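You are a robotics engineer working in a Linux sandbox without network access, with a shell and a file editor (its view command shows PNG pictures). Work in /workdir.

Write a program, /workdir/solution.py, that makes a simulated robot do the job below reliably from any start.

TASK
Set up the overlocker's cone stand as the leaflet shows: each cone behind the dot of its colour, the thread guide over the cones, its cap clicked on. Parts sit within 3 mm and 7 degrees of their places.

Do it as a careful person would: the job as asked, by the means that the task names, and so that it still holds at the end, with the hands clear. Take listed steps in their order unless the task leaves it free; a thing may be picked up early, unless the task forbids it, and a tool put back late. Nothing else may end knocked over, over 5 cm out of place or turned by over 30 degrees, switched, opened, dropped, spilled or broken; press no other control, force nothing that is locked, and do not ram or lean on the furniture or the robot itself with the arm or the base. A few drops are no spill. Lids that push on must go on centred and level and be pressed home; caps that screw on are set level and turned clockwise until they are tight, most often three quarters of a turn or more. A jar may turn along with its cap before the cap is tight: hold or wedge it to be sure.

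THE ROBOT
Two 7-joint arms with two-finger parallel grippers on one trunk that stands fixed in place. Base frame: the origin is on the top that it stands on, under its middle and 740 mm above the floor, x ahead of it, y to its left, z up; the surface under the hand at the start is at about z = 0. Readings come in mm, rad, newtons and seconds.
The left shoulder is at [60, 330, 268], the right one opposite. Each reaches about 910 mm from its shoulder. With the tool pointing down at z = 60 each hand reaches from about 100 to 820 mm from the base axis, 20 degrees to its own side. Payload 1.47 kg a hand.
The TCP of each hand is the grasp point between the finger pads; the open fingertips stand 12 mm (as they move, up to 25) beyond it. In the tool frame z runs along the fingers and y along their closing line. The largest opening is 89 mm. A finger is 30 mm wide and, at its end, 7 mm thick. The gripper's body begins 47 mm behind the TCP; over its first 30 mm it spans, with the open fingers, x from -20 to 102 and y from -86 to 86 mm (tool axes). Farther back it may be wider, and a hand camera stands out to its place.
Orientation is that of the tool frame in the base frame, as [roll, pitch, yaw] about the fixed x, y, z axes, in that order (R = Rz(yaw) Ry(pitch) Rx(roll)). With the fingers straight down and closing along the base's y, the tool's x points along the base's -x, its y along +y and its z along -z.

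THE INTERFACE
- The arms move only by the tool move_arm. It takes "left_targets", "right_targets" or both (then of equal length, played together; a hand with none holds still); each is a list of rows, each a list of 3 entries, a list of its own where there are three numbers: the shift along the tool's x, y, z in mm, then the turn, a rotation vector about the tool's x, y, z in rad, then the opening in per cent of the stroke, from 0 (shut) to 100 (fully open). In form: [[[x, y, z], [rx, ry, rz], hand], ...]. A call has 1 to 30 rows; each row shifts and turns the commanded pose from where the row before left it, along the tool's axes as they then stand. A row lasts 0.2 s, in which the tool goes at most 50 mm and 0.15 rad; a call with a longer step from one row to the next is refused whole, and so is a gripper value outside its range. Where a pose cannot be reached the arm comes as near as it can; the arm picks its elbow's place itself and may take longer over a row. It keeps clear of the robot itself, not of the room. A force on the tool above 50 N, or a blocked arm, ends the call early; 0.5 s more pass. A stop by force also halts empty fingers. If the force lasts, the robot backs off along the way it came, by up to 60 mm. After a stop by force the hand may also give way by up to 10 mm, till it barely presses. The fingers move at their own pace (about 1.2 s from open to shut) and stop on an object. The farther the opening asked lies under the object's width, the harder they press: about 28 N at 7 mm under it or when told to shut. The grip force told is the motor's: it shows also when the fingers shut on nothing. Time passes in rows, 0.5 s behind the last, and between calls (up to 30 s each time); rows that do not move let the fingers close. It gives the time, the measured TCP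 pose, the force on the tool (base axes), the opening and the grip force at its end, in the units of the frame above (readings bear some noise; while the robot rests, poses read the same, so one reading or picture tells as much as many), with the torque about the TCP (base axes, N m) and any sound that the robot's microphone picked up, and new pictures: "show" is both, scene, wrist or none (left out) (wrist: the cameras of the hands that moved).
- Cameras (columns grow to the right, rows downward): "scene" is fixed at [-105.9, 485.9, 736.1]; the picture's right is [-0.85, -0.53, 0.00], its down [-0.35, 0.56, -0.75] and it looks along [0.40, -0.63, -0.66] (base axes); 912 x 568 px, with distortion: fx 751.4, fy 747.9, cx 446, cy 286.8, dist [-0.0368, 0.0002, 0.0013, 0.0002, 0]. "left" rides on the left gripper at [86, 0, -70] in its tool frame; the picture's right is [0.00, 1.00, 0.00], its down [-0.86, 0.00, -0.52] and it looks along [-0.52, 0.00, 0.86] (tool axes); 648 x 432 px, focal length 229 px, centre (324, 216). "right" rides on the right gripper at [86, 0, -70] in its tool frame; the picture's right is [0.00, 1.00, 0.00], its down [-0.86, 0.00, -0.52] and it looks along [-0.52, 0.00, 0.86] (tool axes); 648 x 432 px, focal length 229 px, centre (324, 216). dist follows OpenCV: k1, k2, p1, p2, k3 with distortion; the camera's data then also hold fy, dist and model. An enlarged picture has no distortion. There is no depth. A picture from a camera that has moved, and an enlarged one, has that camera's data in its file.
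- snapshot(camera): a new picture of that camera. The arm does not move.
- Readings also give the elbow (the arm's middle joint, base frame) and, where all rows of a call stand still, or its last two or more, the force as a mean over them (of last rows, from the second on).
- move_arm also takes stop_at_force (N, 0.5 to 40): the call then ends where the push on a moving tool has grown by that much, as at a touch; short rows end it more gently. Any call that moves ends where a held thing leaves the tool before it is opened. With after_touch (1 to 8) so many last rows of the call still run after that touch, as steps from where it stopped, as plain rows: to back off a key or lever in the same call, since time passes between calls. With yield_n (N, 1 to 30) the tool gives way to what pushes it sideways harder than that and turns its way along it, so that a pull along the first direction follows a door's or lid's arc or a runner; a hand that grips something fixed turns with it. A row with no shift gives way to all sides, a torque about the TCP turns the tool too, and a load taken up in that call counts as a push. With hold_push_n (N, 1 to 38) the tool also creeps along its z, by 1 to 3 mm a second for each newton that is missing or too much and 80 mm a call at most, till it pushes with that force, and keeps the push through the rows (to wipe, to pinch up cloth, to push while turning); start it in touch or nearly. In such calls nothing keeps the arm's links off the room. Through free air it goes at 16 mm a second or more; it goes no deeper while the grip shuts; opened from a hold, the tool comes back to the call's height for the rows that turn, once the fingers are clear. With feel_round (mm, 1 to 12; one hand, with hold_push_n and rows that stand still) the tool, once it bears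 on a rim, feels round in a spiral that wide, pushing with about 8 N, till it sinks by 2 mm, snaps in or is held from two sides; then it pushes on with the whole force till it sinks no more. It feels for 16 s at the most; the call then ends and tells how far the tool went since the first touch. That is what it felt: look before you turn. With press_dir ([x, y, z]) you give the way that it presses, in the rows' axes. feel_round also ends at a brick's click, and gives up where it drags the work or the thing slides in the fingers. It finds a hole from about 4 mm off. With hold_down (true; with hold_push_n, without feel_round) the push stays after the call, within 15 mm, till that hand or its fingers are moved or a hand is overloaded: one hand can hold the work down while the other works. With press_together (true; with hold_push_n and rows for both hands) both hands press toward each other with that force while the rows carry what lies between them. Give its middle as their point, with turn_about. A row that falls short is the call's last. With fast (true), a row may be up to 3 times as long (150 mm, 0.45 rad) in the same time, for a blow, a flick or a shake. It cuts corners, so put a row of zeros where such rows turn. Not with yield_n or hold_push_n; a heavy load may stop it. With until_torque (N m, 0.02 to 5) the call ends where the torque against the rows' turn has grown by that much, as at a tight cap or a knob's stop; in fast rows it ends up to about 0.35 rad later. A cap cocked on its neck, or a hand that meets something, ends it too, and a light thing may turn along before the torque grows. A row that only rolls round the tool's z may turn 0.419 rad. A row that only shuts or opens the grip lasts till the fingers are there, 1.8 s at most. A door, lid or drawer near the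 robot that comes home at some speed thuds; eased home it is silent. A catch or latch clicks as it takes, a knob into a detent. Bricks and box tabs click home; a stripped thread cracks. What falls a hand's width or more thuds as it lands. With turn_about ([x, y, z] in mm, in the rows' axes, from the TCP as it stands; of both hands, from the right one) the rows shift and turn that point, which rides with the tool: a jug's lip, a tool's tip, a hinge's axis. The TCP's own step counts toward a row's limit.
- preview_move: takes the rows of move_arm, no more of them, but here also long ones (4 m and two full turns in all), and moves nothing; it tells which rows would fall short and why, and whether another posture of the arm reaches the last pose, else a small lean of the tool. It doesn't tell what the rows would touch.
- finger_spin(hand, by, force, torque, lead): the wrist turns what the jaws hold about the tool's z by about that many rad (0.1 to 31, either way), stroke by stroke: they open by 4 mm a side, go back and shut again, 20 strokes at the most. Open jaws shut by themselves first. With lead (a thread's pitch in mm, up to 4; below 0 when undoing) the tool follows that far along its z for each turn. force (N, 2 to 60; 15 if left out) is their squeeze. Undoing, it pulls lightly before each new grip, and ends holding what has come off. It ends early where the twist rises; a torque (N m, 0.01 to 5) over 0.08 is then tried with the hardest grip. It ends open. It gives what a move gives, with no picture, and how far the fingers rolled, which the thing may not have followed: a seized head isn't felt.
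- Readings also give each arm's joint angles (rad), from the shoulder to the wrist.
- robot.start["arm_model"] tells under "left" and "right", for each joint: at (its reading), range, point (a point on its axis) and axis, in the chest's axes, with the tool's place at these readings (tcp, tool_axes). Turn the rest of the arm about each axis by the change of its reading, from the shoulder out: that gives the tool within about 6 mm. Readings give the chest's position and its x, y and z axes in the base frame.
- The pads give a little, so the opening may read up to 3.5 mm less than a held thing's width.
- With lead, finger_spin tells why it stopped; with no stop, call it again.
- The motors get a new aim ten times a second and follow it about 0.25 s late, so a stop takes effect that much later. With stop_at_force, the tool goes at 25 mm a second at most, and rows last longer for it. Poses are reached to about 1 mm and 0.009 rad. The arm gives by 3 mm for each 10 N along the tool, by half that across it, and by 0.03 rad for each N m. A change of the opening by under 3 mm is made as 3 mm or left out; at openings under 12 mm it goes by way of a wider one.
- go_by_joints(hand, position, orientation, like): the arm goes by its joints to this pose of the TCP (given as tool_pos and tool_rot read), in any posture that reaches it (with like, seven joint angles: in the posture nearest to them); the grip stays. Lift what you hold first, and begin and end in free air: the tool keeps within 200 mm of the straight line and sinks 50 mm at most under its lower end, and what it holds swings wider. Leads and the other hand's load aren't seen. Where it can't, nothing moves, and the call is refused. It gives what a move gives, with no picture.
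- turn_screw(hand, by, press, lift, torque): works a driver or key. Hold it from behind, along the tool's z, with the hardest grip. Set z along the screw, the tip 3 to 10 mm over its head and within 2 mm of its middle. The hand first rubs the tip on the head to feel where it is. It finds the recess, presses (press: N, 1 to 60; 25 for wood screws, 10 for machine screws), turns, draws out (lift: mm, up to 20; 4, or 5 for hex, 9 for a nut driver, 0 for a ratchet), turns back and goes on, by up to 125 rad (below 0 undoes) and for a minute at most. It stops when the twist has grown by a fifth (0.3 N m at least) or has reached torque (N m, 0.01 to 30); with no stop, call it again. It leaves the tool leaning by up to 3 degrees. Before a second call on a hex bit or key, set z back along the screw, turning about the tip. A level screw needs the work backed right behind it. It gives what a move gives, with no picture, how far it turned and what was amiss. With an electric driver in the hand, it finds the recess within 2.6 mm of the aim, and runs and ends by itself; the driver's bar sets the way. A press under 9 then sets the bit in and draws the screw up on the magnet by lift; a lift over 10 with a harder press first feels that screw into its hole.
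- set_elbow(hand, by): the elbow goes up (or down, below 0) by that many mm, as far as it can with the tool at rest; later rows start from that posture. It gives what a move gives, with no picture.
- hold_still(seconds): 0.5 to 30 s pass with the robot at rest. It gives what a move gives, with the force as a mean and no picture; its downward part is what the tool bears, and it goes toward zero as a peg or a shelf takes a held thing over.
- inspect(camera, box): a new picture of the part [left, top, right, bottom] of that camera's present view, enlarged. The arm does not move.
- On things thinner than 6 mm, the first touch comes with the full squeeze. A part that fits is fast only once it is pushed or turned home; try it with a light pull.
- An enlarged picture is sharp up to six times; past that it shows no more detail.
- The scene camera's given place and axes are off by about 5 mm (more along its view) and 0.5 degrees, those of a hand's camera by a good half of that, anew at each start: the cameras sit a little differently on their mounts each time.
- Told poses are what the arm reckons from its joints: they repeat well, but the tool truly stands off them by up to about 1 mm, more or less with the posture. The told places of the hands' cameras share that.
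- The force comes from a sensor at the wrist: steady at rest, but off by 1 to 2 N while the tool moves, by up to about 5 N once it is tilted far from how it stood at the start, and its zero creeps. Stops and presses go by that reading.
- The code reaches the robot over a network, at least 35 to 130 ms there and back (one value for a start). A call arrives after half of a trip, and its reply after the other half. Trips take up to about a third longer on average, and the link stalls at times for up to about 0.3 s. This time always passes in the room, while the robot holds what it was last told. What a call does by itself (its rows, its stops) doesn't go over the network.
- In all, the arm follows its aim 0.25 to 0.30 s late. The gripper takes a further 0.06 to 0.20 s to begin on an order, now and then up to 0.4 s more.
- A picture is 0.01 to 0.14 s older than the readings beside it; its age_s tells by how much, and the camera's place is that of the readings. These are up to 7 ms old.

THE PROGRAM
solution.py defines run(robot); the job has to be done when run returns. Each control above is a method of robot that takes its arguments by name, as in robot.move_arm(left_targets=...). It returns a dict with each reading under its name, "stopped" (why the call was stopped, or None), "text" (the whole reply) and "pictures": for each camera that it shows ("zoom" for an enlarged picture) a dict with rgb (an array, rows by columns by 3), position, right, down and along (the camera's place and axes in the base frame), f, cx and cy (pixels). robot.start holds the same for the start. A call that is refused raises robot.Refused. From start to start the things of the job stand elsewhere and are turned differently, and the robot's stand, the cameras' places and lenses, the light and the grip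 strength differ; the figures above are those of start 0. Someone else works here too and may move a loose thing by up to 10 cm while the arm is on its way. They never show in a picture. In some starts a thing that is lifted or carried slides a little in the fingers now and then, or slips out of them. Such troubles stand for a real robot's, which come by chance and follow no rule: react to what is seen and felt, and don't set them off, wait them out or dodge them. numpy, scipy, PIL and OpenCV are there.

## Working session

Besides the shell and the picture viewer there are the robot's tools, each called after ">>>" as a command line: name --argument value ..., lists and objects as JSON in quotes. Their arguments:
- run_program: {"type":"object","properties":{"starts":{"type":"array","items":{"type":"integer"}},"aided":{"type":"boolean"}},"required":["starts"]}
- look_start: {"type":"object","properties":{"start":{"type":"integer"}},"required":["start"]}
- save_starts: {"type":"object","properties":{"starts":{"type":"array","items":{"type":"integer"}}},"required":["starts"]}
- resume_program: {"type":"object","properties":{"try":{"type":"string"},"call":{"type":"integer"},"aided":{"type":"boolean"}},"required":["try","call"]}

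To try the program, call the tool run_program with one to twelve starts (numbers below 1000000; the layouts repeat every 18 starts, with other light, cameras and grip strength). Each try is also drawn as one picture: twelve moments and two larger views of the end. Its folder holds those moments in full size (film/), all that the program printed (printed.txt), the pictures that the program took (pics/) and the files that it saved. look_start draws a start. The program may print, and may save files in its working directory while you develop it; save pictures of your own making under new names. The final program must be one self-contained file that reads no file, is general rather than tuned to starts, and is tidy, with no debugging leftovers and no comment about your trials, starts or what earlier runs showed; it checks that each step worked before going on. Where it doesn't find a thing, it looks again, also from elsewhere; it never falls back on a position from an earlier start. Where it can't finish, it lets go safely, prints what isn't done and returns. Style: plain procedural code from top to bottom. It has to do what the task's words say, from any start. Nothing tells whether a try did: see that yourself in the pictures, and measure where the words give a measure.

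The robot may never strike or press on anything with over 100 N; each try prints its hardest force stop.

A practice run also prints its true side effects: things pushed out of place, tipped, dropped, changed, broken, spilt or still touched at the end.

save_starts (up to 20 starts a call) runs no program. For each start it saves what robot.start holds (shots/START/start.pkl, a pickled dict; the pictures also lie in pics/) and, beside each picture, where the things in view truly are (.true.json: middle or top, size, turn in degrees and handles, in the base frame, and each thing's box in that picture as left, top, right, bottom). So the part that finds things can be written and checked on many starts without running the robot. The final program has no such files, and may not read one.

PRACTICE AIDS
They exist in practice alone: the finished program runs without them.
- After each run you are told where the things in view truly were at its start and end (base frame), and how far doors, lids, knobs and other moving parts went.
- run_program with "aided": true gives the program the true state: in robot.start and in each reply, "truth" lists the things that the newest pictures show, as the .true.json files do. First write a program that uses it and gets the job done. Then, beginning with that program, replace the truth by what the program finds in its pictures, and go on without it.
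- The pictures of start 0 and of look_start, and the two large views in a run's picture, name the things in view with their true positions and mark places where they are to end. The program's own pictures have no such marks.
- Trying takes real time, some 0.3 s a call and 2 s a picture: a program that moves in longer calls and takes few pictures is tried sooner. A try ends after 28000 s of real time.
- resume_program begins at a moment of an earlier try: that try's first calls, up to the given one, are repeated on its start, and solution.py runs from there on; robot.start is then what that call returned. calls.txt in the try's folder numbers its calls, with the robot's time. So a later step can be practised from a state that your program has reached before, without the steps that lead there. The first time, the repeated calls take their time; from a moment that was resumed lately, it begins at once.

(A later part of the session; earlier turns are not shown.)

```bash
cd /workdir && cat src/c3_look.py src/d_plan.py
```

```text
# ---------------------------------------------------------------- looking

REACH = (-150, -1000), (800, 1000)          # the corners of the area that is searched
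OVERVIEW = {'right': (-1.25, -0.35, 0.55), 'left': (-0.75, 0.15)}       # bearings to look from
PARTS = ([('cone', colour, 1) for colour in COLOURS]
         + [(kind, None, count) for kind, count in (('holder', 4), ('guide', 1), ('felt', 4), ('thick mast', 1),
                                                    ('thin mast', 1), ('pin', 4), ('cap', 1))])


def look(job, hand):
    return view_of(job, hand, job.robot.snapshot(camera=hand))


def look_thoroughly(job, hand):
    """A picture, and enlargements of the part of it that lies ahead of the fingers."""
    boxes = [[30, 20, 354, 236], [294, 20, 618, 236]]
    return [look(job, hand)] + [view_of(job, hand, job.robot.inspect(camera=hand, box=box)) for box in boxes]


def look_closely(job, hand, points, margin):
    """An enlarged picture of these points, with a margin in mm around them."""
    wide = job.lenses[hand]
    wide.camera = tool_pose(job, hand) @ wide.on_tool @ job.mounts[hand]
    pixels, scale = project(wide, points)
    low, high = (pixels - margin * scale[:, None]).min(axis=0), (pixels + margin * scale[:, None]).max(axis=0)
    frame = np.array(wide.rgb.shape[1::-1])
    half = frame / 2 * np.clip(((high - low) / frame).max(), 1 / 6, 1)
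    centre = np.clip((low + high) / 2, half, frame - half)
    box = [int(edge) for edge in (*(centre - half), *(centre + half))]
    return view_of(job, hand, job.robot.inspect(camera=hand, box=box))


def head(item):
    """Points on as much of a part as a close look takes in."""
    points = SKINS[item.kind]
    top = [0, 0, HANDLING[item.kind].height]
    reach = {'guide': 62, 'thick mast': 70, 'thin mast': 70}.get(item.kind, 999) if lean(item.pose) < 0.5 else 999
    return moved(item.pose, points[np.linalg.norm(points - top, axis=1) < reach])


def overview(job, variant):
    """Pictures of the whole table from high up; each variant takes them from other places."""
    views = []
    for hand, angles in OVERVIEW.items():
        for angle in angles:
            twist = np.pi + (0, 1.3, -1.3)[variant % 3]
            pose = around(hand, angle + 0.2 * (variant % 2), 380, max(340, job.tallest + 90), twist)
            job.opening[hand] = STROKE
            travel(job, hand, pose, False)
            set_fingers(job, hand, STROKE)
            views += look_thoroughly(job, hand) if variant else [look(job, hand)]
    return views


def round_the_plate(job, hand):
    """Pictures of the plate from two heights and from all sides."""
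    spot = min((job.plate.pose @ shift(0, y) for y in (-76, -38, 0, 38, 76)), key=lambda pose: abs(radius(hand, pose) - 400))
    views = []
    for z, twist in ((240, 0.6), (190, 0.6), (190, 2.2), (240, np.pi), (190, -2.2), (190, -0.6), (240, -1.5)):
        pose = around(hand, bearing(hand, spot), radius(hand, spot), spot[2, 3] + z, twist)
        if posture(hand, pose, False):
            travel(job, hand, pose, False)
            views.append(look(job, hand))
    line(job, hand, shift(z=60) @ job.aim[hand])
    return views


def table_in(job, views):
    """The outline of the table top."""
    grid = ground_grid(job, *REACH)
    wood = votes(job, views, grid, 'table', [0]) + votes(job, views, grid, 'olive', [0]) > 0.6
    _, patches, sizes, _ = cv2.connectedComponentsWithStats(cv2.erode(wood.astype(np.uint8), np.ones((7, 7))))
    top = np.vstack([grid[patches == 1 + sizes[1:, cv2.CC_STAT_AREA].argmax()],
                     moved(job.mat.pose, CORNERS['mat'] * [1.6, 1.2, 0])])
    return cv2.convexHull(top[:, :2].astype(np.float32))


def leaflet_in(job, views):
    """Points on the leaflet: the paper that leans away behind the mat."""
    grid = ground_grid(job, *REACH)
    paper = cv2.blur(votes(job, views, grid, 'white', [15]), (5, 5)) > 0.5
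    points = grid[::4, ::4][cv2.morphologyEx(paper.astype(np.uint8), cv2.MORPH_CLOSE, np.ones((15, 15)))[::4, ::4] > 0]
    x, y, _ = moved(inverse(job.plate.pose), points).T
    behind = (x > 230) & (np.abs(y) < 330)
    points[:, 2] = np.clip(2 * (x - x[behind].min(initial=300)) + 20, 0, 250)
    return points[behind & (x < 420)]


def dots_in(job, views):
    """The colours of the plate's dots, in the order of the pins."""
    hues = {'red': (1, 0.17), 'blue': (-0.3, 0.9), 'green': (-0.9, -0.4), 'yellow': (0.17, -1)}
    seen = []
    for y in SLOTS:
        points = moved(job.plate.pose, disc(3, PLATE, DOT, y)[::5])
        seen.append(sum((sample(log_colours(view.rgb) - job.whites[view.hand], project(view, points)[0][None])
                         [0, in_sight(view, points, []), :2]).sum(axis=0) for view in views))
    return max(permutations(COLOURS), key=lambda order: sum(unit(hue) @ hues[name] for hue, name in zip(seen, order)))


def take_note(job, views, low, high):
    """Brings the list of loose parts up to date with these pictures, between two corners of the table."""
    for item in job.things:
        inside = (middle(item)[:2] > low).all() and (middle(item)[:2] < high).all()
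        if inside and TINT_OF.get(item.kind) != 'steel' and fill(job, views, item) < 0.4:
            forget(job, item)
    grid = ground_grid(job, low, high)
    for kind, colour, count in PARTS:
        wanted = count - sum((item.kind, item.colour) == (kind, colour) for item in job.things + job.built)
        if wanted > 0:
            places = homes(job, kind) + [job.seat] * (job.wanted == (kind, colour))
            job.things += find(job, views, grid, kind, colour, wanted, places)
    take_stock(job)


def get_bearings(job):
    """Finds the fixed things, calibrates both hand cameras on the plate, and finds the parts."""
    for hand in SHOULDERS:
        job.lenses[hand] = view_of(job, hand, job.robot.start)
        job.lenses[hand].on_tool = inverse(tool_pose(job, hand)) @ job.lenses[hand].camera
    views, job.table = [], np.float32(oblong(*np.ptp(REACH, axis=0), 0, *np.mean(REACH, axis=0))[:, :2])
    for variant in range(3):
        views += overview(job, variant)
        own = [view for view in views if view.hand == 'right']
        balance(job, 'right', own)
        job.built = []
        for kind in ('mat', 'plate'):
            job.built += find(job, own, ground_grid(job, *REACH), kind)
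        if len(job.built) == 2:
            break
    else:
        raise Mishap('the mat and the base plate are not to be seen')
    job.mat, job.plate = job.built
    for hand in ('left', 'right'):
        views += round_the_plate(job, hand)
        own = [view for view in views if view.hand == hand]
        calibrate(job, hand, own)
        balance(job, hand, own)
    settle(job, best_views(job, views, job.mat), job.mat, 15)
    job.table, job.clutter, job.dots = table_in(job, views), leaflet_in(job, views), dots_in(job, views)
    corners = moved(job.mat.pose, CORNERS['mat'])
    for kind in ('rack', 'tall block', 'low block'):
        job.built += find(job, views, ground_grid(job, corners.min(axis=0), corners.max(axis=0)), kind)
    take_note(job, views, *REACH)


def survey(job, variant):
    take_note(job, overview(job, variant), *REACH)


def look_around(job, hand):
    """Searches the table under the hand from three sides."""
    spot, views = job.aim[hand], []
    set_fingers(job, hand, STROKE)
    for twist in (sideways(job, hand), np.pi, -sideways(job, hand)):
        pose = around(hand, bearing(hand, spot), np.clip(radius(hand, spot), 300, 520), max(260, job.tallest + 80), twist)
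        travel(job, hand, pose, False)
        views += look_thoroughly(job, hand)
    take_note(job, views, spot[:2, 3] - 400, spot[:2, 3] + 400)


def look_again(job, plan):
    """Checks from above that the things around a part are as they were. Returns whether the part is."""
    spot = middle(plan.item)
    take_note(job, [look(job, plan.hand)], spot[:2] - 200, spot[:2] + 200)
    for item in like_things(job):
        if np.linalg.norm(middle(item) - spot) < 10:
            item.pose, plan.item = plan.item.pose, item
            return True
    return False


def measure_loose(job, hand, item):
    """Measures a loose part from close by. Returns whether it is there; if not, it is forgotten."""
    forget(job, item)
    expected = thing(item.kind, item.pose)
    views = [look_closely(job, hand, head(item), 18)]
    settle(job, views, item, 15)
    unsettle(job, views, item, [(0, 0, 0)] + TILTS * bool(item.score < 0.55 and is_round(item.kind, item.pose)))
    if item.kind in STANDS_ALONE:
        item.score *= np.sqrt(fill(job, views, item))
        if item.score < 0.55 or item.kind == 'cap':
            grid = ground_grid(job, middle(item)[:2] - 90, middle(item)[:2] + 90)
            for other in find(job, views, grid, item.kind, item.colour):
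                if other.score > item.score + 0.03:
                    item.pose, item.score = other.pose, other.score
    if item.score > 0.4:
        job.things.append(item)
    else:
        job.refuted.append(expected)
    take_stock(job)
    return item.score > 0.4


def measure_grip(job, plan, jolted=False):
    """Measures how the held part lies in the fingers, where it may have slid, or swung after a jolt."""
    tool, kind = tool_pose(job, plan.hand), plan.item.kind
    squeezed = job.now[plan.hand + '_grip_width'] / 54 if kind == 'felt' else 1
    start, pads = tool @ np.diag([1, squeezed, 1, 1]) @ inverse(plan.grip), tool @ shift(z=15)
    held = thing(kind, start)
    views = [look_closely(job, plan.hand, head(held) if kind == 'guide' else moved(start, SKINS[kind]), 14)]
    in_line = plan.grip[2, 2] < -0.98
    held.score = fit(views, held, [], pads, (1, 0.3, 4, 0.004, 0.025, 0.004) if in_line else (3, 0.3, 3, 0.01, 0.08, 0.01),
                     (1.2 if in_line else 6, 0, 12))
    for angle in (0, 0.2, -0.2, 0.45, -0.45) if held.score < 0.55 and (jolted or not in_line) else ():
        trial = thing(kind, change_in(pads, (0, 0, 0, 0, angle, 0)) @ start)
        trial.score = fit(views, trial, [], pads, (3, 0.3, 3, 0.01, 0.1, 0.01), (18, 0, 14)) - 0.1
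        held = max(held, trial, key=lambda option: option.score)
    if held.score > 0.36:
        plan.grip = plan.grip @ inverse(tool) @ start @ inverse(held.pose) @ tool


def measure_seat(job, plan, slot):
    """Measures what the held part is to go on, as its hand sees it from where it is."""
    hand, kind = plan.hand, plan.item.kind
    held = thing(kind, tool_pose(job, hand) @ inverse(plan.grip))
    seat = seat_of(job, kind, slot)
    mouth = moved(seat, disc(18, HANDLING[kind].depth))
    base = job.fitted.get((RESTS_ON[kind], slot))
    if RESTS_ON[kind] in ('plate', 'pin'):
        dot = moved(job.plate.pose, disc(4, PLATE, DOT, SLOTS[slot]))
        views = [look_closely(job, hand, mouth if kind == 'thick mast' else np.vstack([mouth, dot]), 12)]
        before = job.plate.pose
        fit(views, job.plate, beside(job, job.plate) + [held], seat, (2, 2, 0.1, 0, 0, 0.002), (5, 5, 0))
        for item in job.fitted.values():
            item.pose = job.plate.pose @ inverse(before) @ item.pose
        play, span = 0.2, None
    else:
        views = [look_closely(job, hand, np.vstack([mouth, mouth - [0, 0, 35]]), 14)]
        play, span = 1.5, (7, 7, 0)
    if base:
        base.score = fit(views, base, beside(job, base) + [held], base.pose @ shift(z=10),
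                         (play, play, 0.1, 0.015, 0.015, 0.01), span)


def sits(job, hand, placed):
    """Whether a part that was let go shows in its place; its pose is then the measured one."""
    seat = middle(placed)
    play = 12 if placed.kind == 'guide' else 3
    views = [look_closely(job, hand, head(placed), 10 + play)]
    placed.score = fit(views, placed, beside(job, placed), placed.pose, (play / 4, play / 4, 0.2, 0.015, 0.015, 0.01),
                       (play, play, 0))
    return placed.score > 0.38 and np.linalg.norm(middle(placed) - seat) < play + 1


# ---------------------------------------------------------------- choosing how to take and place a part

COLUMN = np.vstack([disc(1, z) for z in range(0, 331, 30)])


def take_stock(job):
    """Gathers the points that the hands keep clear of."""
    job.skins = [(item, moved(item.pose, SKINS[item.kind])) for item in job.things + job.built if item.kind != 'mat']
    job.tallest = max([points[:, 2].max() for _, points in job.skins] + [150.0])


def obstacles(job, hand, pose, without):
    """The points of everything near a pose, and those of what the robot stands on."""
    points = np.vstack([points for item, points in job.skins if item is not without] + [job.clutter])
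    sizes = {'left': 125, 'right': 125, 'trunk': 75, hand: 62}
    bases = np.vstack([COLUMN * [size, size, 1] + [*FEET[name], 0] for name, size in sizes.items()])
    return [group[np.linalg.norm(group[:, :2] - pose[:2, 3], axis=1) < 300] for group in (points, bases)]


def hand_clearances(tool, opening, tip, points):
    """The gaps between the points and the hand's pieces, each taken with all that lies behind it."""
    half = opening / 2
    # lowest x, highest x, half width in y, front z
    pieces = np.array([[-15, 15, half + 8, tip], [-15, 15, half + 15, tip - 8], [-18, 18, half + 28, -15],
                       [-18, 18, half + 44, -35], [-37, 102, 50, -47], [-56, 102, 55, -82]]).T[:, :, None]
    x, y, z = moved(inverse(tool), points).T
    outside = np.maximum([np.maximum(pieces[0] - x, x - pieces[1]), np.abs(y) - pieces[2], z - pieces[3]], 0)
    return np.linalg.norm(outside, axis=0).min(axis=1, initial=100)


def grips(item, askew):
    """Poses of the tool in a part's frame. The hand is in line with the part, or askew about the closing line."""
    handling, upright = HANDLING[item.kind], lean(item.pose) < 0.9
    over = shift(z=handling.height) @ turn(x=np.pi)
    frames = [over] if lean(item.pose) > 2.3 else [np.eye(4)] + [turn(z=np.pi)] * (handling.sides == 1)
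    if upright:
        pitches = (0,) if not askew else (0.3, 0.55, 0.8) if item.kind in STANDS_ALONE else ()
    else:
        pitches = (0.55, 0.8, 1.05, 1.3, 1.57, 1.85, 2.1) if askew else ()
    for pitch in pitches:
        # The fingertips reach past the part's axis, but their corners stay off the ground both
        # while it lies and while it stands.
        beyond = 9 if upright else min(9, handling.girth / 2 - 1.2 - 15 * abs(np.cos(pitch)))
        height = max(2, handling.tips - 2 * pitch if upright else handling.waist) + 15 * np.sin(pitch)
        for sign in (1, -1) if pitch else (0,):
            for frame in frames:
                yield (frame @ shift(-sign * beyond, 0, height) @ turn(y=sign * pitch) @ DOWN
                       @ shift(z=-fingertips(handling.width)))


def hang_of(grip):
    return max(25.0, np.linalg.norm(grip[:3, 3]))


def is_off_the_ground(job, tool, opening, tip):
    corners = moved(tool, np.vstack([oblong(30, 14, tip), oblong(30, opening + 15, tip - 0.5),
                                     oblong(143, 100, -45, 32.5), oblong(162, 110, -80, 23)]))
    return (corners[:, 2] > ground(job, corners) - 0.5).all()


def stances(job, hand, kind, pose, grip, without=None):
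    """The best way in each of the arm's two postures to hold a part that is at this pose."""
    handling = HANDLING[kind]
    points, bases = obstacles(job, hand, pose, without)
    off_axis = np.linalg.norm(moved(inverse(pose), points)[:, :2], axis=1) > handling.width / 2 + 6
    around_it = np.vstack([points[off_axis | (lean(pose) > 0.9)], bases])
    tall = points[points[:, 2] > 60]
    tip = fingertips(handling.width)
    # A round part that lies is taken with the closing line about level.
    first = np.arctan2(pose[2, 1], pose[2, 0]) if not handling.sides and abs(pose[2, 2]) < 0.8 else 0
    best = {}
    for spin in first + np.linspace(0, 2 * np.pi, handling.sides or 36, endpoint=False):
        tool = pose @ turn(z=spin) @ grip
        if tool[2, 2] > -0.4 or abs(tool[2, 1]) > 0.55:
            continue
        arms = [(flipped, arm, high) for flipped in (False, True) if (arm := posture(hand, tool, flipped))
                and (high := posture(hand, raised(job, tool, hang_of(grip)), flipped))]
        for opening in (handling.wide, handling.narrow) if arms else ():
            gaps = hand_clearances(tool, opening, tip, around_it)
            if gaps.min() > (4 if opening == handling.wide else 1) and is_off_the_ground(job, tool, opening, tip):
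                break
        else:
            continue
        for flipped, arm, high in arms:
            joints = arm.wrist - np.outer([0, 70, 140], arm.forearm)
            room = np.r_[gaps, np.linalg.norm(tall[:, None] - joints, axis=2).min(initial=arm.wrist[2]) - 55]
            roll = arm.angles[6]
            cost = (np.sum(12 / room) + 6 * (opening == handling.narrow) + flipped * (1 + 7 * (radius(hand, tool) > 280))
                    + (max(0, 270 - radius(OTHER[hand], tool)) / 20) ** 2
                    + (max(0, high.span - 560) / 20) ** 2 + (max(0, 200 - arm.span) / 12) ** 2
                    + (3 * max(0, abs(roll) - 2.2)) ** 2 + 0.2 * abs(roll - job.now[hand + '_joint angles'][6])
                    + 20 * (np.pi - lean(tool)) ** 2 + 40 * abs(tool[2, 1]) * (lean(pose) > 0.9))
            cost += 50 * sum((hand, flipped) == arm_barred and apart(tool, barred) < 25
                             and np.abs(tool - barred)[:3, :3].max() < 0.4 for arm_barred, barred in job.barred)
            if room.min() > 1 and (flipped not in best or cost < best[flipped].cost):
                best[flipped] = SimpleNamespace(cost=cost, tool=tool, spin=spin, flipped=flipped, opening=opening)
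    return best


def stands_up(kind, grip):
    """Whether a part can be stood on the mat in this grip."""
    return kind in STANDS_ALONE and grip[2, 2] < -0.45


def stopover(job, plan, seat):
    """A clear place on the mat to set a part down, from where it can go on; None if there is none."""
    kind = plan.item.kind
    rests = [np.eye(4)] if stands_up(kind, plan.grip) else [
        turn(z=yaw) @ resting(kind, tip) for tip in RESTS.get(kind, []) if 1 < tip < 2 for yaw in np.arange(8) * np.pi / 4]
    length, width, top = CORNERS['mat'].max(axis=0) - [38, 38, 0]
    spots = moved(job.mat.pose, [[x, y, top] for x in np.linspace(-length, length, 7) for y in np.linspace(-width, width, 25)])
    taken = KDTree(np.vstack([points[:, :2] for item, points in job.skins if item is not plan.item]))
    detour = sum(np.linalg.norm(spots[:, :2] - pose[:2, 3], axis=1) for pose in (plan.item.pose, seat))
    spots = spots[np.argsort(detour / 20 - np.minimum(taken.query(spots[:, :2])[0], 70))]
    options = []
    for pose in [shift(*spot) @ rest for spot in [*spots[:12], *spots[12::3]] for rest in rests]:
        points = moved(pose, SKINS[kind][::3])
        if taken.query(points[:, :2])[0].min() < 12 or np.ptp(ground(job, points)) > 1:
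            continue
        put = stances(job, plan.hand, kind, pose, plan.grip, plan.item).get(plan.take.flipped)
        onward = put and plan_part(job, [thing(kind, pose)], seat, plan.stops - 1)
        if onward:
            options.append((put.cost + onward.cost, pose))
        if len(options) == 4:
            break
    return min(options, key=lambda option: option[0], default=(0, None))[1]


def ways(job, items, seat, askew):
    """All ways to take one of these like things, each with the stance at the seat if it gets there."""
    plans, puts = [], {}
    for item in items:
        kind = item.kind
        for hand in SHOULDERS:
            for grip in grips(item, askew):
                for take in stances(job, hand, kind, item.pose, grip, item).values():
                    key = hand, grip.tobytes()
                    if key not in puts and not (askew and kind in STANDS_ALONE):
                        puts[key] = stances(job, hand, kind, seat @ shift(z=HANDLING[kind].short), grip, item)
                    put = puts.get(key, {}).get(take.flipped)
                    stops = 0 if put else 1 if stands_up(kind, grip) or kind not in STANDS_ALONE else 2
                    # What lies close to an arm reaches only the near seats, so it goes first.
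                    cost = (take.cost + (put.cost if put else 70 * stops) + 6 * (job.at_work != {hand})
                            + 5 * (take.flipped != is_flipped(job, hand)) - 0.3 * max(0, 260 - radius(hand, item.pose)))
                    if put or askew or kind in STANDS_ALONE:
                        plans.append(SimpleNamespace(cost=cost, item=item, hand=hand, grip=grip, take=take, put=put,
                                                     stops=stops))
    return plans


def plan_part(job, items, seat, stops=2):
    """The cheapest plan to bring one of these like things to the seat with at most so many stops, or None.

    The wrist cannot turn over with a load. A thing that cannot be taken in a way that reaches the
    seat gets a plan with no `put` but a `stop`: a better place, where it is set down first.
    """
    plans = ways(job, items, seat, False)
    if not any(plan.cost < 60 for plan in plans) and (stops or items and items[0].kind not in STANDS_ALONE):
        plans += ways(job, items, seat, True)
    for plan in sorted(plans, key=lambda plan: plan.cost):
        plan.stop = stopover(job, plan, seat) if 0 < plan.stops <= stops else None
        if plan.put or plan.stop is not None:
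            return plan
    return None
```

```bash
cd /workdir && cat src/e_job.py src/z_dev.py src/z_rec.py; cat dev/rp.py dev/sum.sh
```

```text
# ---------------------------------------------------------------- taking and placing a part

def is_holding(job, hand, kind):
    width = job.now[hand + '_grip_width']
    return job.now[hand + '_gripper_force'] > 1.5 and max(2.5, HANDLING[kind].width - 9) < width < HANDLING[kind].width + 7


def let_go(job, hand, opening):
    job.held = None
    set_fingers(job, hand, opening)


def take(job, plan):
    """Looks at the part again and again on the way to it, and lifts it, unless the looks call for another plan."""
    hand, handling = plan.hand, HANDLING[plan.item.kind]
    job.trying = (hand, plan.take.flipped), plan.take.tool
    travel(job, hand, raised(job, plan.take.tool), plan.take.flipped)
    job.opening[hand] = handling.wide
    if not look_again(job, plan):
        return
    item = plan.item
    if not in_reach(job, hand, plan.take.tool):
        job.barred.append(job.trying)
        return
    standoff = fingertips(handling.width) - moved(inverse(plan.grip), CORNERS[item.kind])[:, 2].min()
    line(job, hand, shift(z=standoff + 50) @ plan.take.tool)
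    if not measure_loose(job, hand, item):
        raise Mishap('it is not where it was seen')
    fresh = stances(job, hand, item.kind, item.pose, plan.grip, item).get(plan.take.flipped)
    if not fresh or fresh.cost > plan.take.cost + 15 or np.abs(fresh.tool - plan.take.tool)[:3, :3].max() > 0.45:
        rise(job, hand)
        return
    plan.take, tool = fresh, fresh.tool
    line(job, hand, tool @ shift(z=-standoff - 12))
    if fresh.opening != handling.wide:
        set_fingers(job, hand, fresh.opening)
    # The fingers feel for the ground beside a thing that lies on it.
    lying = 0.9 < lean(item.pose) < 2.3
    line(job, hand, shift(z=-2 * lying) @ tool, step=3 if lying else 5, touch=4 if lying else 6)
    if tool_pose(job, hand)[2, 3] > tool[2, 3] + 3:
        raise Mishap('the fingers met something on the way down')
    set_fingers(job, hand, handling.squeeze if plan.put else max(0, handling.squeeze - 3))
    if not is_holding(job, hand, item.kind):
        raise Mishap('the fingers did not close on it')
    forget(job, item)
    job.held, job.tries = plan, 0
    if line(job, hand, job.aim[hand] @ shift(z=-28), step=5, touch=12):
        job.held = None
        raise Mishap('it does not come free')
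    rise(job, hand, hang_of(plan.grip))


def carry(job, plan, pose):
    """Brings the held part over a pose. Returns the stance there."""
    take_stock(job)
    put = stances(job, plan.hand, plan.item.kind, pose, plan.grip).get(plan.take.flipped)
    if put is None:
        raise Mishap('the hand has no room there')
    job.trying = (plan.hand, put.flipped), put.tool
    travel(job, plan.hand, raised(job, put.tool, hang_of(plan.grip)), put.flipped)
    return put


def set_down(job, plan, pose):
    """Lowers the held part till it rests at this pose, and lets it go."""
    hand = plan.hand
    put = carry(job, plan, pose)
    pose = pose @ turn(z=put.spin)
    line(job, hand, shift(z=50) @ pose @ plan.grip)
    measure_grip(job, plan)
    line(job, hand, shift(z=35) @ pose @ plan.grip)
    line(job, hand, shift(z=-3) @ pose @ plan.grip, step=3, touch=3)
    let_go(job, hand, put.opening)
    job.things.append(thing(plan.item.kind, pose, plan.item.colour))
    take_stock(job)
    rise(job, hand)


def ease_in(job, hand, kind, seat, grip):
    """Lowers the held part into its seat by feel. Returns whether it went all the way."""
    handling = HANDLING[kind]
    mouth, bottom = handling.depth, handling.short

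    def height():
        return (inverse(seat) @ tool_pose(job, hand) @ inverse(grip))[2, 3]

    def lower(to, step):
        way = seat[:3, 2] * (to - (inverse(seat) @ job.aim[hand] @ inverse(grip))[2, 3])
        return line(job, hand, shift(*way) @ job.aim[hand], step, touch=5)

    line(job, hand, seat @ shift(z=mouth + 7) @ grip)
    if lower(mouth - 5, 1.5) and height() > mouth - 4:
        press(job, hand, seat, 9, feel_round=4)
        if height() > mouth - 2.5:
            return False
    for _ in range(4):
        if height() < bottom + 10 or not lower(bottom + 6, 5):
            if not lower(bottom if bottom else -5, 2):
                return True
        if height() < bottom + 3:
            return True
        press(job, hand, seat, 10, seconds=0.8, yield_n=2)
    return height() < bottom + 3


def click_on(job, hand, seat):
    """Presses the cap till it snaps: in the fingers first, then harder with the shut fingertips."""
    press(job, hand, seat, 16, seconds=1.6)
    let_go(job, hand, HANDLING['cap'].wide)
    if 'snap' not in job.heard:
        top = seat @ shift(z=HANDLING['cap'].height + fingertips(0)) @ turn(z=heading(job.aim[hand]) - heading(seat)) @ DOWN
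        line(job, hand, top @ shift(z=-40))
        set_fingers(job, hand, 0)
        line(job, hand, top @ shift(z=-12))
        line(job, hand, top @ shift(z=3), step=1.5, touch=4)
        press(job, hand, seat, 34, seconds=2)


def count_in(job, placed, slot):
    forget(job, placed)
    job.built.append(placed)
    job.fitted[placed.kind, slot] = placed
    take_stock(job)


def put_in(job, plan, slot):
    """Carries the held part to its seat, fits it, lets go, and looks whether it sits there."""
    hand, kind = plan.hand, plan.item.kind
    handling = HANDLING[kind]
    put = carry(job, plan, job.seat @ shift(z=handling.short))
    spin = turn(z=put.spin)
    # The guide's arm would hide the mast from the camera, so that look is from one side.
    aside = 35 if kind == 'guide' else 0
    job.heard = ''
    for attempt in range(2):
        line(job, hand, job.seat @ spin @ shift(0, aside, handling.depth + handling.gap) @ plan.grip)
        measure_grip(job, plan, attempt + job.tries > 0)
        measure_seat(job, plan, slot)
        job.seat = seat_of(job, kind, slot)
        if aside or plan.grip[2, 2] > -0.98:
            line(job, hand, job.seat @ spin @ shift(z=handling.depth + 25) @ plan.grip)
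        if ease_in(job, hand, kind, job.seat @ spin, plan.grip):
            break
        line(job, hand, shift(z=handling.depth + 10) @ job.aim[hand])
    else:
        raise Mishap('it does not go into its seat')
    if kind == 'cap':
        click_on(job, hand, job.seat)
    else:
        let_go(job, hand, put.opening)
    placed = thing(kind, job.seat, plan.item.colour)
    top = job.seat[2, 3] + max(handling.height, handling.depth)
    line(job, hand, shift(z=top + 65 - job.aim[hand][2, 3]) @ job.aim[hand])
    if not sits(job, hand, placed):
        raise Mishap('it does not sit in its place')
    count_in(job, placed, slot)
    rise(job, hand)


def recover(job):
    """Gets the hands clear after a mishap.

    A part that is still held is kept for another try or two and then put back; one that got away
    is looked for.
    """
    kind, plan = job.wanted[0], job.held
    job.aim = {hand: tool_pose(job, hand) for hand in SHOULDERS}
    if plan and not is_holding(job, plan.hand, kind):
        job.held = job.trying = None
    if job.trying:
        job.barred.append(job.trying)
        job.trying = None
    if job.held:
        job.tries += 1
        rise(job, plan.hand, hang_of(plan.grip))
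        if job.tries >= 3:
            set_down(job, plan, plan.item.pose)
        return
    for hand in job.at_work:
        let_go(job, hand, max(job.opening[hand], HANDLING[kind].narrow))
        rise(job, hand)
    look_around(job, min(job.at_work))


def advance(job, slot):
    """Takes the wanted part one stage nearer to its seat. Returns False if there is no way to."""
    items = like_things(job)
    for item in items:
        if lean(item.pose) < 0.15 and np.linalg.norm(item.pose[:3, 3] - job.seat[:3, 3]) < (12 if item.kind == 'guide' else 4):
            count_in(job, item, slot)
            return True
    if not job.held:
        take_stock(job)
        fallen = [item for item in items if lean(item.pose) > 0.9 or item.pose[2, 3] > 25]
        plan = plan_part(job, fallen, job.seat) or plan_part(job, items, job.seat)
        if plan is None:
            return False
        take(job, plan)
    if job.held and job.held.put:
        put_in(job, job.held, slot)
    elif job.held:
        set_down(job, job.held, job.held.stop)
    return True


def fit_part(job, kind, slot):
    """Gets one part into its place, trying afresh after each mishap. Returns whether it is there."""
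    job.wanted = kind, job.dots[slot] if kind == 'cone' else None
    job.seat, job.barred, job.trying = seat_of(job, kind, slot), [], None
    surveys, troubled = 0, False
    for _ in range(24):
        try:
            if troubled:
                recover(job)
            troubled = False
            if not advance(job, slot):
                surveys += 1
                if surveys > 4:
                    break
                for item in like_things(job):
                    forget(job, item)
                    job.refuted.append(item)
                job.refuted = job.refuted * (surveys != 3)
                survey(job, surveys)
        except (Mishap, job.robot.Refused) as mishap:
            print(f'{kind} {slot + 1}: {mishap}')
            troubled = True
        if (kind, slot) in job.fitted:
            return True
    return False


def stand_clear(job):
    """Puts back what is still held and takes the hands out of the way."""
    for _ in range(3):
        try:
            job.aim = {hand: tool_pose(job, hand) for hand in SHOULDERS}
            if job.held:
                rise(job, job.held.hand, hang_of(job.held.grip))
                set_down(job, job.held, job.held.item.pose)
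            for hand in job.at_work:
                set_fingers(job, hand, max(job.opening[hand], 30))
                rise(job, hand)
                park(job, hand)
            return
        except (Mishap, job.robot.Refused) as mishap:
            print(f'standing clear: {mishap}')


STEPS = ([(kind, slot) for kind in ('pin', 'felt', 'holder', 'cone') for slot in range(4)]
         + [(kind, 0) for kind in ('thick mast', 'thin mast', 'guide', 'cap')])


def run(robot):
    job = SimpleNamespace(robot=robot, now=robot.start, heard='', at_work=set(SHOULDERS), held=None,
                          things=[], built=[], fitted={}, refuted=[], clutter=np.zeros((0, 3)), tallest=180.0,
                          wanted=None, seat=None, lenses={}, whites={}, opening={hand: STROKE for hand in SHOULDERS},
                          mounts={hand: np.eye(4) for hand in SHOULDERS})
    job.aim = {hand: tool_pose(job, hand) for hand in SHOULDERS}
    to_do = list(STEPS)
    try:
        get_bearings(job)
        while to_do and fit_part(job, *to_do[0]):
            to_do.pop(0)
    except (Mishap, robot.Refused) as mishap:
        print(mishap)
    stand_clear(job)
    if to_do:
        print('Not done:', ', '.join(f'{kind} {slot + 1}' for kind, slot in to_do))
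    elif 'snap' not in job.heard:
        print('The cap is on, but no click was heard.')
    else:
        print('The cone stand is set up.')


# ---- dev wrapper
import builtins,traceback,time
_log=open('log.txt','w')
np.set_printoptions(precision=1,suppress=True,linewidth=200)
def print(*a): builtins.print(*a,file=_log,flush=True)
_KNOWN=('time','text','pictures','truth','arm_model','stopped','head pan, tilt')
class _Spy:
    def __init__(s,r): s.r=r; s.n=0; s.start=r.start; s.Refused=r.Refused
    def __getattr__(s,name):
        def f(**k):
            s.n+=1; h=k.get('hand') or k.get('camera') or ('left' if 'left_targets' in k else 'right')
            try: r=getattr(s.r,name)(**k)
            except s.r.Refused as e: _REP.append(None); print('#%d REFUSED'%s.n,name,str(e)[:200],np.array(k.get('position',0))); raise
            _REP.append(_pack(r))
            if name=='preview_move':
                if 'every row' not in r['text']: print('#%d preview'%s.n,r['text'][:250])
            elif name not in('snapshot','inspect'):
                ex={a:b for a,b in r.items() if not a.startswith(('left_','right_','chest','right joints','left joints','stopped in')) and a not in _KNOWN}
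                opt={a:b for a,b in k.items() if a in('stop_at_force','hold_push_n','feel_round','yield_n')}
                print('   #%d %.0fs %s %s'%(s.n,r['time'],h[0],'J' if name=='go_by_joints' else 'm'),np.array(r[h+'_tool_pos']),'F',np.array(r[h+'_contact_force']),'w',r[h+'_grip_width'],r[h+'_gripper_force'],list(opt.values()) or '',np.array(r[h+'_joint angles']) if name=='go_by_joints' else '',(r['stopped'] or '')[:90].replace('the force on the tool changed by as much as was asked','touch'),ex or '')
            return r
        return f
_run,_take,_fit,_carry=run,take,fit_part,carry
def take(job,plan):
    print(' take',_d(plan.item),plan.hand,'cost %.0f'%plan.cost,'flip',plan.take.flipped,'put' if plan.put else 'stop %s L%.1f'%(plan.stop[:3,3],lean(plan.stop)),'toollean %.2f pitch %.2f'%(np.pi-lean(plan.take.tool),np.arctan2(-plan.grip[0,2],-plan.grip[2,2])))
    return _take(job,plan)
_DROPS=set()
def carry(job,plan,pose):
    key=(plan.item.kind,sum(k==plan.item.kind for k,_ in job.fitted))
    if key in _DROPS and plan.put:
        _DROPS.discard(key); hand=plan.hand; goal=raised(job,plan.put.tool,hang_of(plan.grip))
        try: swing(job,hand,arc(hand,job.aim[hand],goal,plan.take.flipped,5)[_RNG.integers(0,4)],plan.take.flipped)
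        except Mishap: pass
        job.held=None; job.opening[hand]=HANDLING[key[0]].wide
        line(job,hand,shift(*_RNG.normal(0,20,2))@job.aim[hand]@turn(0,*_RNG.normal(0,.12,2)),step=6); job.held=plan; print('INJECTED DROP',key,job.aim[hand][:3,3]); raise Mishap('it slipped out of the fingers')
    return _carry(job,plan,pose)
def fit_part(job,kind,slot):
    print('==',kind,slot,'real %.0f cpu %.0f'%(time.time()-_T0,time.process_time())); return _fit(job,kind,slot)
def run(robot):
    global _RNG
    _RNG=np.random.default_rng(int(robot.start['pictures']['left']['rgb'].sum()))
    if INJECT: _DROPS.update(INJECT(_RNG))
    try: _run(_Spy(robot))
    except Exception: print('CRASH',traceback.format_exc())
INJECT=None


# ---- dev recording
import pickle,time,copy
_REP=[]; _N=[0]; _T0=time.time()
def _pack(r):
    r=dict(r)
    if r.get('pictures'): r['pictures']={k:dict(p,rgb=cv2.imencode('.png',p['rgb'],[cv2.IMWRITE_PNG_COMPRESSION,1])[1]) for k,p in r['pictures'].items()}
    return r
def _state(job):
    s=SimpleNamespace(**{k:v for k,v in vars(job).items() if k not in('robot','skins','lenses','now')})
    s.now={k:v for k,v in job.now.items() if k!='pictures'}
    s.lenses={h:SimpleNamespace(f=v.f,centre=v.centre,on_tool=v.on_tool,rgb=np.zeros((432,648,0))) for h,v in job.lenses.items()}
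    return s
def _d(it): return '%s%s(%.0f,%.0f,%.0f)%s s%.2f'%(it.kind,'/'+it.colour[0] if it.colour else '',*middle(it),' L%.2f'%lean(it.pose) if lean(it.pose)>.06 else '',it.score)
def _rv(T): return (Rotation.from_matrix(T[:3,:3]).as_rotvec()*100).round(1)
def _recorded(name):
    f=globals()[name]
    def g(job,*a):
        _N[0]+=1; n=_N[0]; before=pickle.dumps((_state(job),a)); _REP.clear(); old=list(job.things); t=time.process_time()
        g0=a[0].grip if name=='measure_grip' else None; s0=job.seat; p0=a[1].pose if name in('measure_loose','sits') else None
        out=None
        try: out=f(job,*a); return out
        finally:
            pickle.dump(dict(name=name,before=before,replies=list(_REP),start=_pack(job.robot.start) if name=='get_bearings' else None),open('v%03d_%s.pkl'%(n,name),'wb'))
            if name=='measure_grip': d=inverse(g0)@a[0].grip; m='d %s r %s s%.2f'%(d[:3,3],_rv(d),_S[0])
            elif name=='measure_seat': d=inverse(s0)@seat_of(job,a[0].item.kind,a[1]); m='d %s r %s s%s'%(d[:3,3],_rv(d),['%.2f'%s for s in _S[::-1][:2]])
            elif p0 is not None: d=inverse(p0)@a[1].pose; m='%s d %s r %s %s'%(_d(a[1]),d[:3,3],_rv(d),out)
            else: m=' '.join(['-'+_d(i) for i in old if not any(i is j for j in job.things)]+['+'+_d(i) for i in job.things if not any(i is j for j in old)])
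            if name=='get_bearings': m+=' BUILT '+' '.join(_d(i) for i in job.built)+' %s %s'%(getattr(job,'dots',''),{h:M[:3,3] for h,M in job.mounts.items()})
            print('  v%03d %s [%.0fs] %s'%(n,name,time.process_time()-t,m)); _S.clear()
    globals()[name]=g
_S=[]; _fit0=fit
def fit(*a,**k):
    s=_fit0(*a,**k); _S.append(s); return s
for _n in 'get_bearings survey look_around look_again measure_loose measure_grip measure_seat sits'.split(): _recorded(_n)
"""replay harness: job,args,views=replay('runs/021_start48',29)"""
import pickle,glob,os,sys,time,numpy as np,cv2
from types import SimpleNamespace as NS
np.set_printoptions(precision=1,suppress=True,linewidth=200)
for _f in 'a_parts b_motion c1_fit c2_find c3_look d_plan e_job'.split(): exec(compile(open(f'/workdir/src/{_f}.py').read(),_f,'exec'),globals())
class Ref(Exception): pass
def unpack(r):
    if r and r.get('pictures'): r=dict(r,pictures={k:dict(p,rgb=cv2.imdecode(p['rgb'],1)) for k,p in r['pictures'].items()})
    return r
class Fake:
    Refused=Ref
    def __init__(s,R,start): s.R=list(R); s.start=unpack(start)
    def __getattr__(s,name):
        def f(**k):
            r=s.R.pop(0)
            if r is None: raise Ref()
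            return unpack(r)
        return f
VIEWS=[]; _vo=view_of
def view_of(*a): v=_vo(*a); VIEWS.append(v); return v
def path(d,n): return glob.glob(f'/workdir/runs/{d}/v{n:03d}_*.pkl')[0]
def restore(f):
    r=pickle.load(open(f,'rb')); job,a=pickle.loads(r['before']); job.robot=Fake(r['replies'],r['start']); VIEWS.clear()
    if not hasattr(job,'whites'): job.whites={}
    for i in job.built:
        if i.kind=='block': i.kind='low block'
    if job.built: take_stock(job)
    return r['name'],job,a
def replay(d,n=None):
    name,job,a=restore(path(d,n) if n else d); out=globals()[name](job,*a); return job,a,list(VIEWS),out
def pictures(d,n=None):
    """state before the call and its views, without running it"""
    name,job,a=restore(path(d,n) if n else d); V=[]
    for r in job.robot.R:
        if r and r.get('pictures'):
            r=unpack(r); h=min(SHOULDERS,key=lambda h:np.linalg.norm(np.array(job.now[h+'_tool_pos'])-list(r['pictures'].values())[0]['position'])); V.append(_vo(job,h,r))
        elif r and 'left_tool_pos' in r: job.now=r
    return job,a,V
def draw(view,items,others=[],img=None,col=(0,255,255)):
    img=view.rgb[...,::-1].copy() if img is None else img
    for it in items:
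        p,_=outline(view,it,[o for o in others if o is not it])
        for u in project(view,p)[0]: cv2.circle(img,tuple(int(round(x*16)) for x in u),14,col,-1,cv2.LINE_AA,4)
    return img
def sheet(ims,cols,scale=1,out='/workdir/tmp/m.png'):
    ims=[cv2.resize(im,(int(648*scale),int(432*scale)),interpolation=cv2.INTER_AREA) for im in ims]
    while len(ims)%cols: ims.append(ims[0]*0)
    cv2.imwrite(out,np.vstack([np.hstack(ims[i:i+cols]) for i in range(0,len(ims),cols)]))
def label(im,s): cv2.putText(im,s,(5,26),0,0.9,(255,0,255),2); return im
def ds(it): return '%s%s(%.0f,%.0f,%.0f)%s s%.2f'%(it.kind,'/'+it.colour[0] if it.colour else '',*middle(it),' L%.2f'%lean(it.pose) if lean(it.pose)>.06 else '',it.score)
def rv(T): return (Rotation.from_matrix(T[:3,:3]).as_rotvec()*100).round(1)
#!/bin/bash
# sum.sh RUN : mishaps and endings per start
for d in /workdir/runs/$1_*; do echo "=== $(basename $d) $(grep -c '^ take' $d/log.txt) takes, last: $(grep '^==' $d/log.txt | tail -1)"
grep -v '^   #' $d/log.txt | grep -v 'REFUSED\|look_again\| take\|measure_seat\|measure_grip\|measure_loose.*True\|sits.*True\|^==\|get_bearings\|preview' | cut -c1-${2:-170} | uniq -c | awk '{ if ($1==1) $1=""; print }' | head -${3:-14}; done
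```

```bash
cd /workdir && for s in 64 66; do echo "=== $s"; grep -v '^   #' runs/025_start$s/log.txt | cut -c1-230 | awk 'NR<=3 || /felt 1|felt [0-3] real|thin mast|cap|Not done|CRASH|standing/' | head -70; done
```

```text
=== 64
  v001 get_bearings [50s] +cone/r(322,44,63) s0.60 +cone/b(406,120,63) s0.49 +cone/g(331,143,63) s0.48 +cone/y(421,44,63) s0.44 +holder(488,-593,27) L0.36 s0.52 +holder(324,-490,33) s0.51 +holder(332,-415,33) s0.50 +holder(409,-43
== pin 0 real 199 cpu 50
 take pin(232,16,59) s0.55 right cost 18 flip True put toollean 0.00 pitch -0.00
== felt 0 real 338 cpu 54
felt 1: it slipped out of the fingers
== felt 1 real 412 cpu 59
== felt 2 real 470 cpu 62
== felt 3 real 542 cpu 67
Not done: felt 4, holder 1, holder 2, holder 3, holder 4, cone 1, cone 2, cone 3, cone 4, thick mast 1, thin mast 1, guide 1, cap 1
=== 66
  v001 get_bearings [37s] +cone/r(341,40,62) s0.51 +cone/b(422,143,62) s0.59 +cone/g(321,144,61) s0.53 +cone/y(439,56,62) s0.46 +holder(423,-503,34) s0.64 +holder(318,-407,37) L0.10 s0.60 +holder(329,-630,33) s0.59 +holder(441,-42
== pin 0 real 190 cpu 38
 take pin(232,16,58) s0.53 right cost 18 flip True put toollean 0.00 pitch -0.00
== felt 0 real 344 cpu 41
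== felt 1 real 379 cpu 42
== felt 2 real 407 cpu 43
== felt 3 real 443 cpu 44
== thin mast 0 real 886 cpu 60
 take thin mast(358,-354,51) s0.39 right cost 2 flip False put toollean 0.00 pitch -0.00
  v097 measure_loose [0s] thin mast(357,-356,46) s0.69 d [-1.3 -1.6 -5. ] r [-0.4 -0.9 -5.4] True
thin mast 1: the fingers did not close on it
 take thin mast(357,-356,46) s0.69 right cost 3 flip False put toollean 0.01 pitch -0.00
  v100 measure_loose [0s] thin mast(357,-354,47) s0.71 d [0.6 1.6 0.2] r [-0.7  0.8 -0.2] True
thin mast 1: the fingers did not close on it
 take thin mast(357,-354,47) s0.71 right cost 3 flip False put toollean 0.01 pitch -0.00
  v103 measure_loose [0s] thin mast(358,-357,47) s0.68 d [-0.2 -3.1  0.2] r [0.2 0.7 0.5] True
thin mast 1: the fingers did not close on it
 take thin mast(358,-357,47) s0.68 right cost 24 flip True put toollean 0.01 pitch -0.00
  v106 measure_loose [0s] thin mast(358,-357,47) s0.68 d [0.9 0.4 0.1] r [ 0.2 -0.1 -0.1] True
thin mast 1: the fingers did not close on it
 take thin mast(358,-357,47) s0.68 right cost 24 flip True put toollean 0.00 pitch -0.00
  v109 measure_loose [0s] thin mast(360,-355,47) s0.67 d [1.1 1.5 0.1] r [-0.3  0.  -0.8] True
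thin mast 1: the fingers did not close on it
 take thin mast(360,-355,47) s0.67 right cost 24 flip True put toollean 0.01 pitch -0.00
  v112 measure_loose [0s] thin mast(358,-354,47) s0.71 d [-1.   1.   0.1] r [-0.2 -0.6  1. ] True
thin mast 1: the fingers did not close on it
 take thin mast(358,-354,47) s0.71 right cost 53 flip False put toollean 0.01 pitch -0.00
  v115 measure_loose [0s] thin mast(356,-355,47) s0.70 d [-1.9 -1.1 -0.1] r [ 0.6 -0.2 -0.4] True
  v118 sits [0s] thin mast(308,-200,197) s0.69 d [ 0.9  0.1 -0. ] r [0.  0.3 0.2] True
== cap 0 real 1119 cpu 64
 take cap(424,-591,21) s0.57 right cost 3 flip False put toollean 0.00 pitch -0.00
  v125 measure_loose [0s] cap(425,-592,21) s0.65 d [ 0.6 -0.5  0.3] r [0.4 0.2 0. ] True
  v128 sits [0s] cap(309,-202,270) s0.30 d [ 2.5 -1.8 -0. ] r [1.1 0.4 0. ] False
cap 1: it does not sit in its place
  v129 look_around [9s] +cap(305,-199,34) L2.76 s0.55
  v130 survey [1s] +cap(300,-200,270) s0.50
 take cap(300,-200,270) s0.50 right cost 13 flip False put toollean 0.02 pitch -0.00
  v131 look_again [1s] -cap(300,-200,270) s0.50 +cap(273,-94,38) L3.14 s0.79
  v132 survey [7s] +cap(297,-193,27) L0.15 s0.65
  v133 survey [9s] +cap(271,-175,60) L1.61 s0.66
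  v134 survey [8s] +cap(334,-193,17) L2.79 s0.46
Not done: cap 1
```

```bash
cd /workdir && ls runs/025_start66 | head -8; ls runs/025_start66/film; ls runs | tail -12
```

```text
calls.txt
film
film.png
log.txt
pics
printed.txt
solution.py
v001_get_bearings.pkl
00_0s.png
01_40s.png
02_78s.png
03_152s.png
04_212s.png
05_295s.png
06_464s.png
07_639s.png
08_829s.png
09_970s.png
10_1132s.png
11_1299s.png
022_start60
022_start62
023_start55
024_start55
025_start63
025_start64
025_start65
025_start66
025_start68
025_start69
025_start72
025_start73
```

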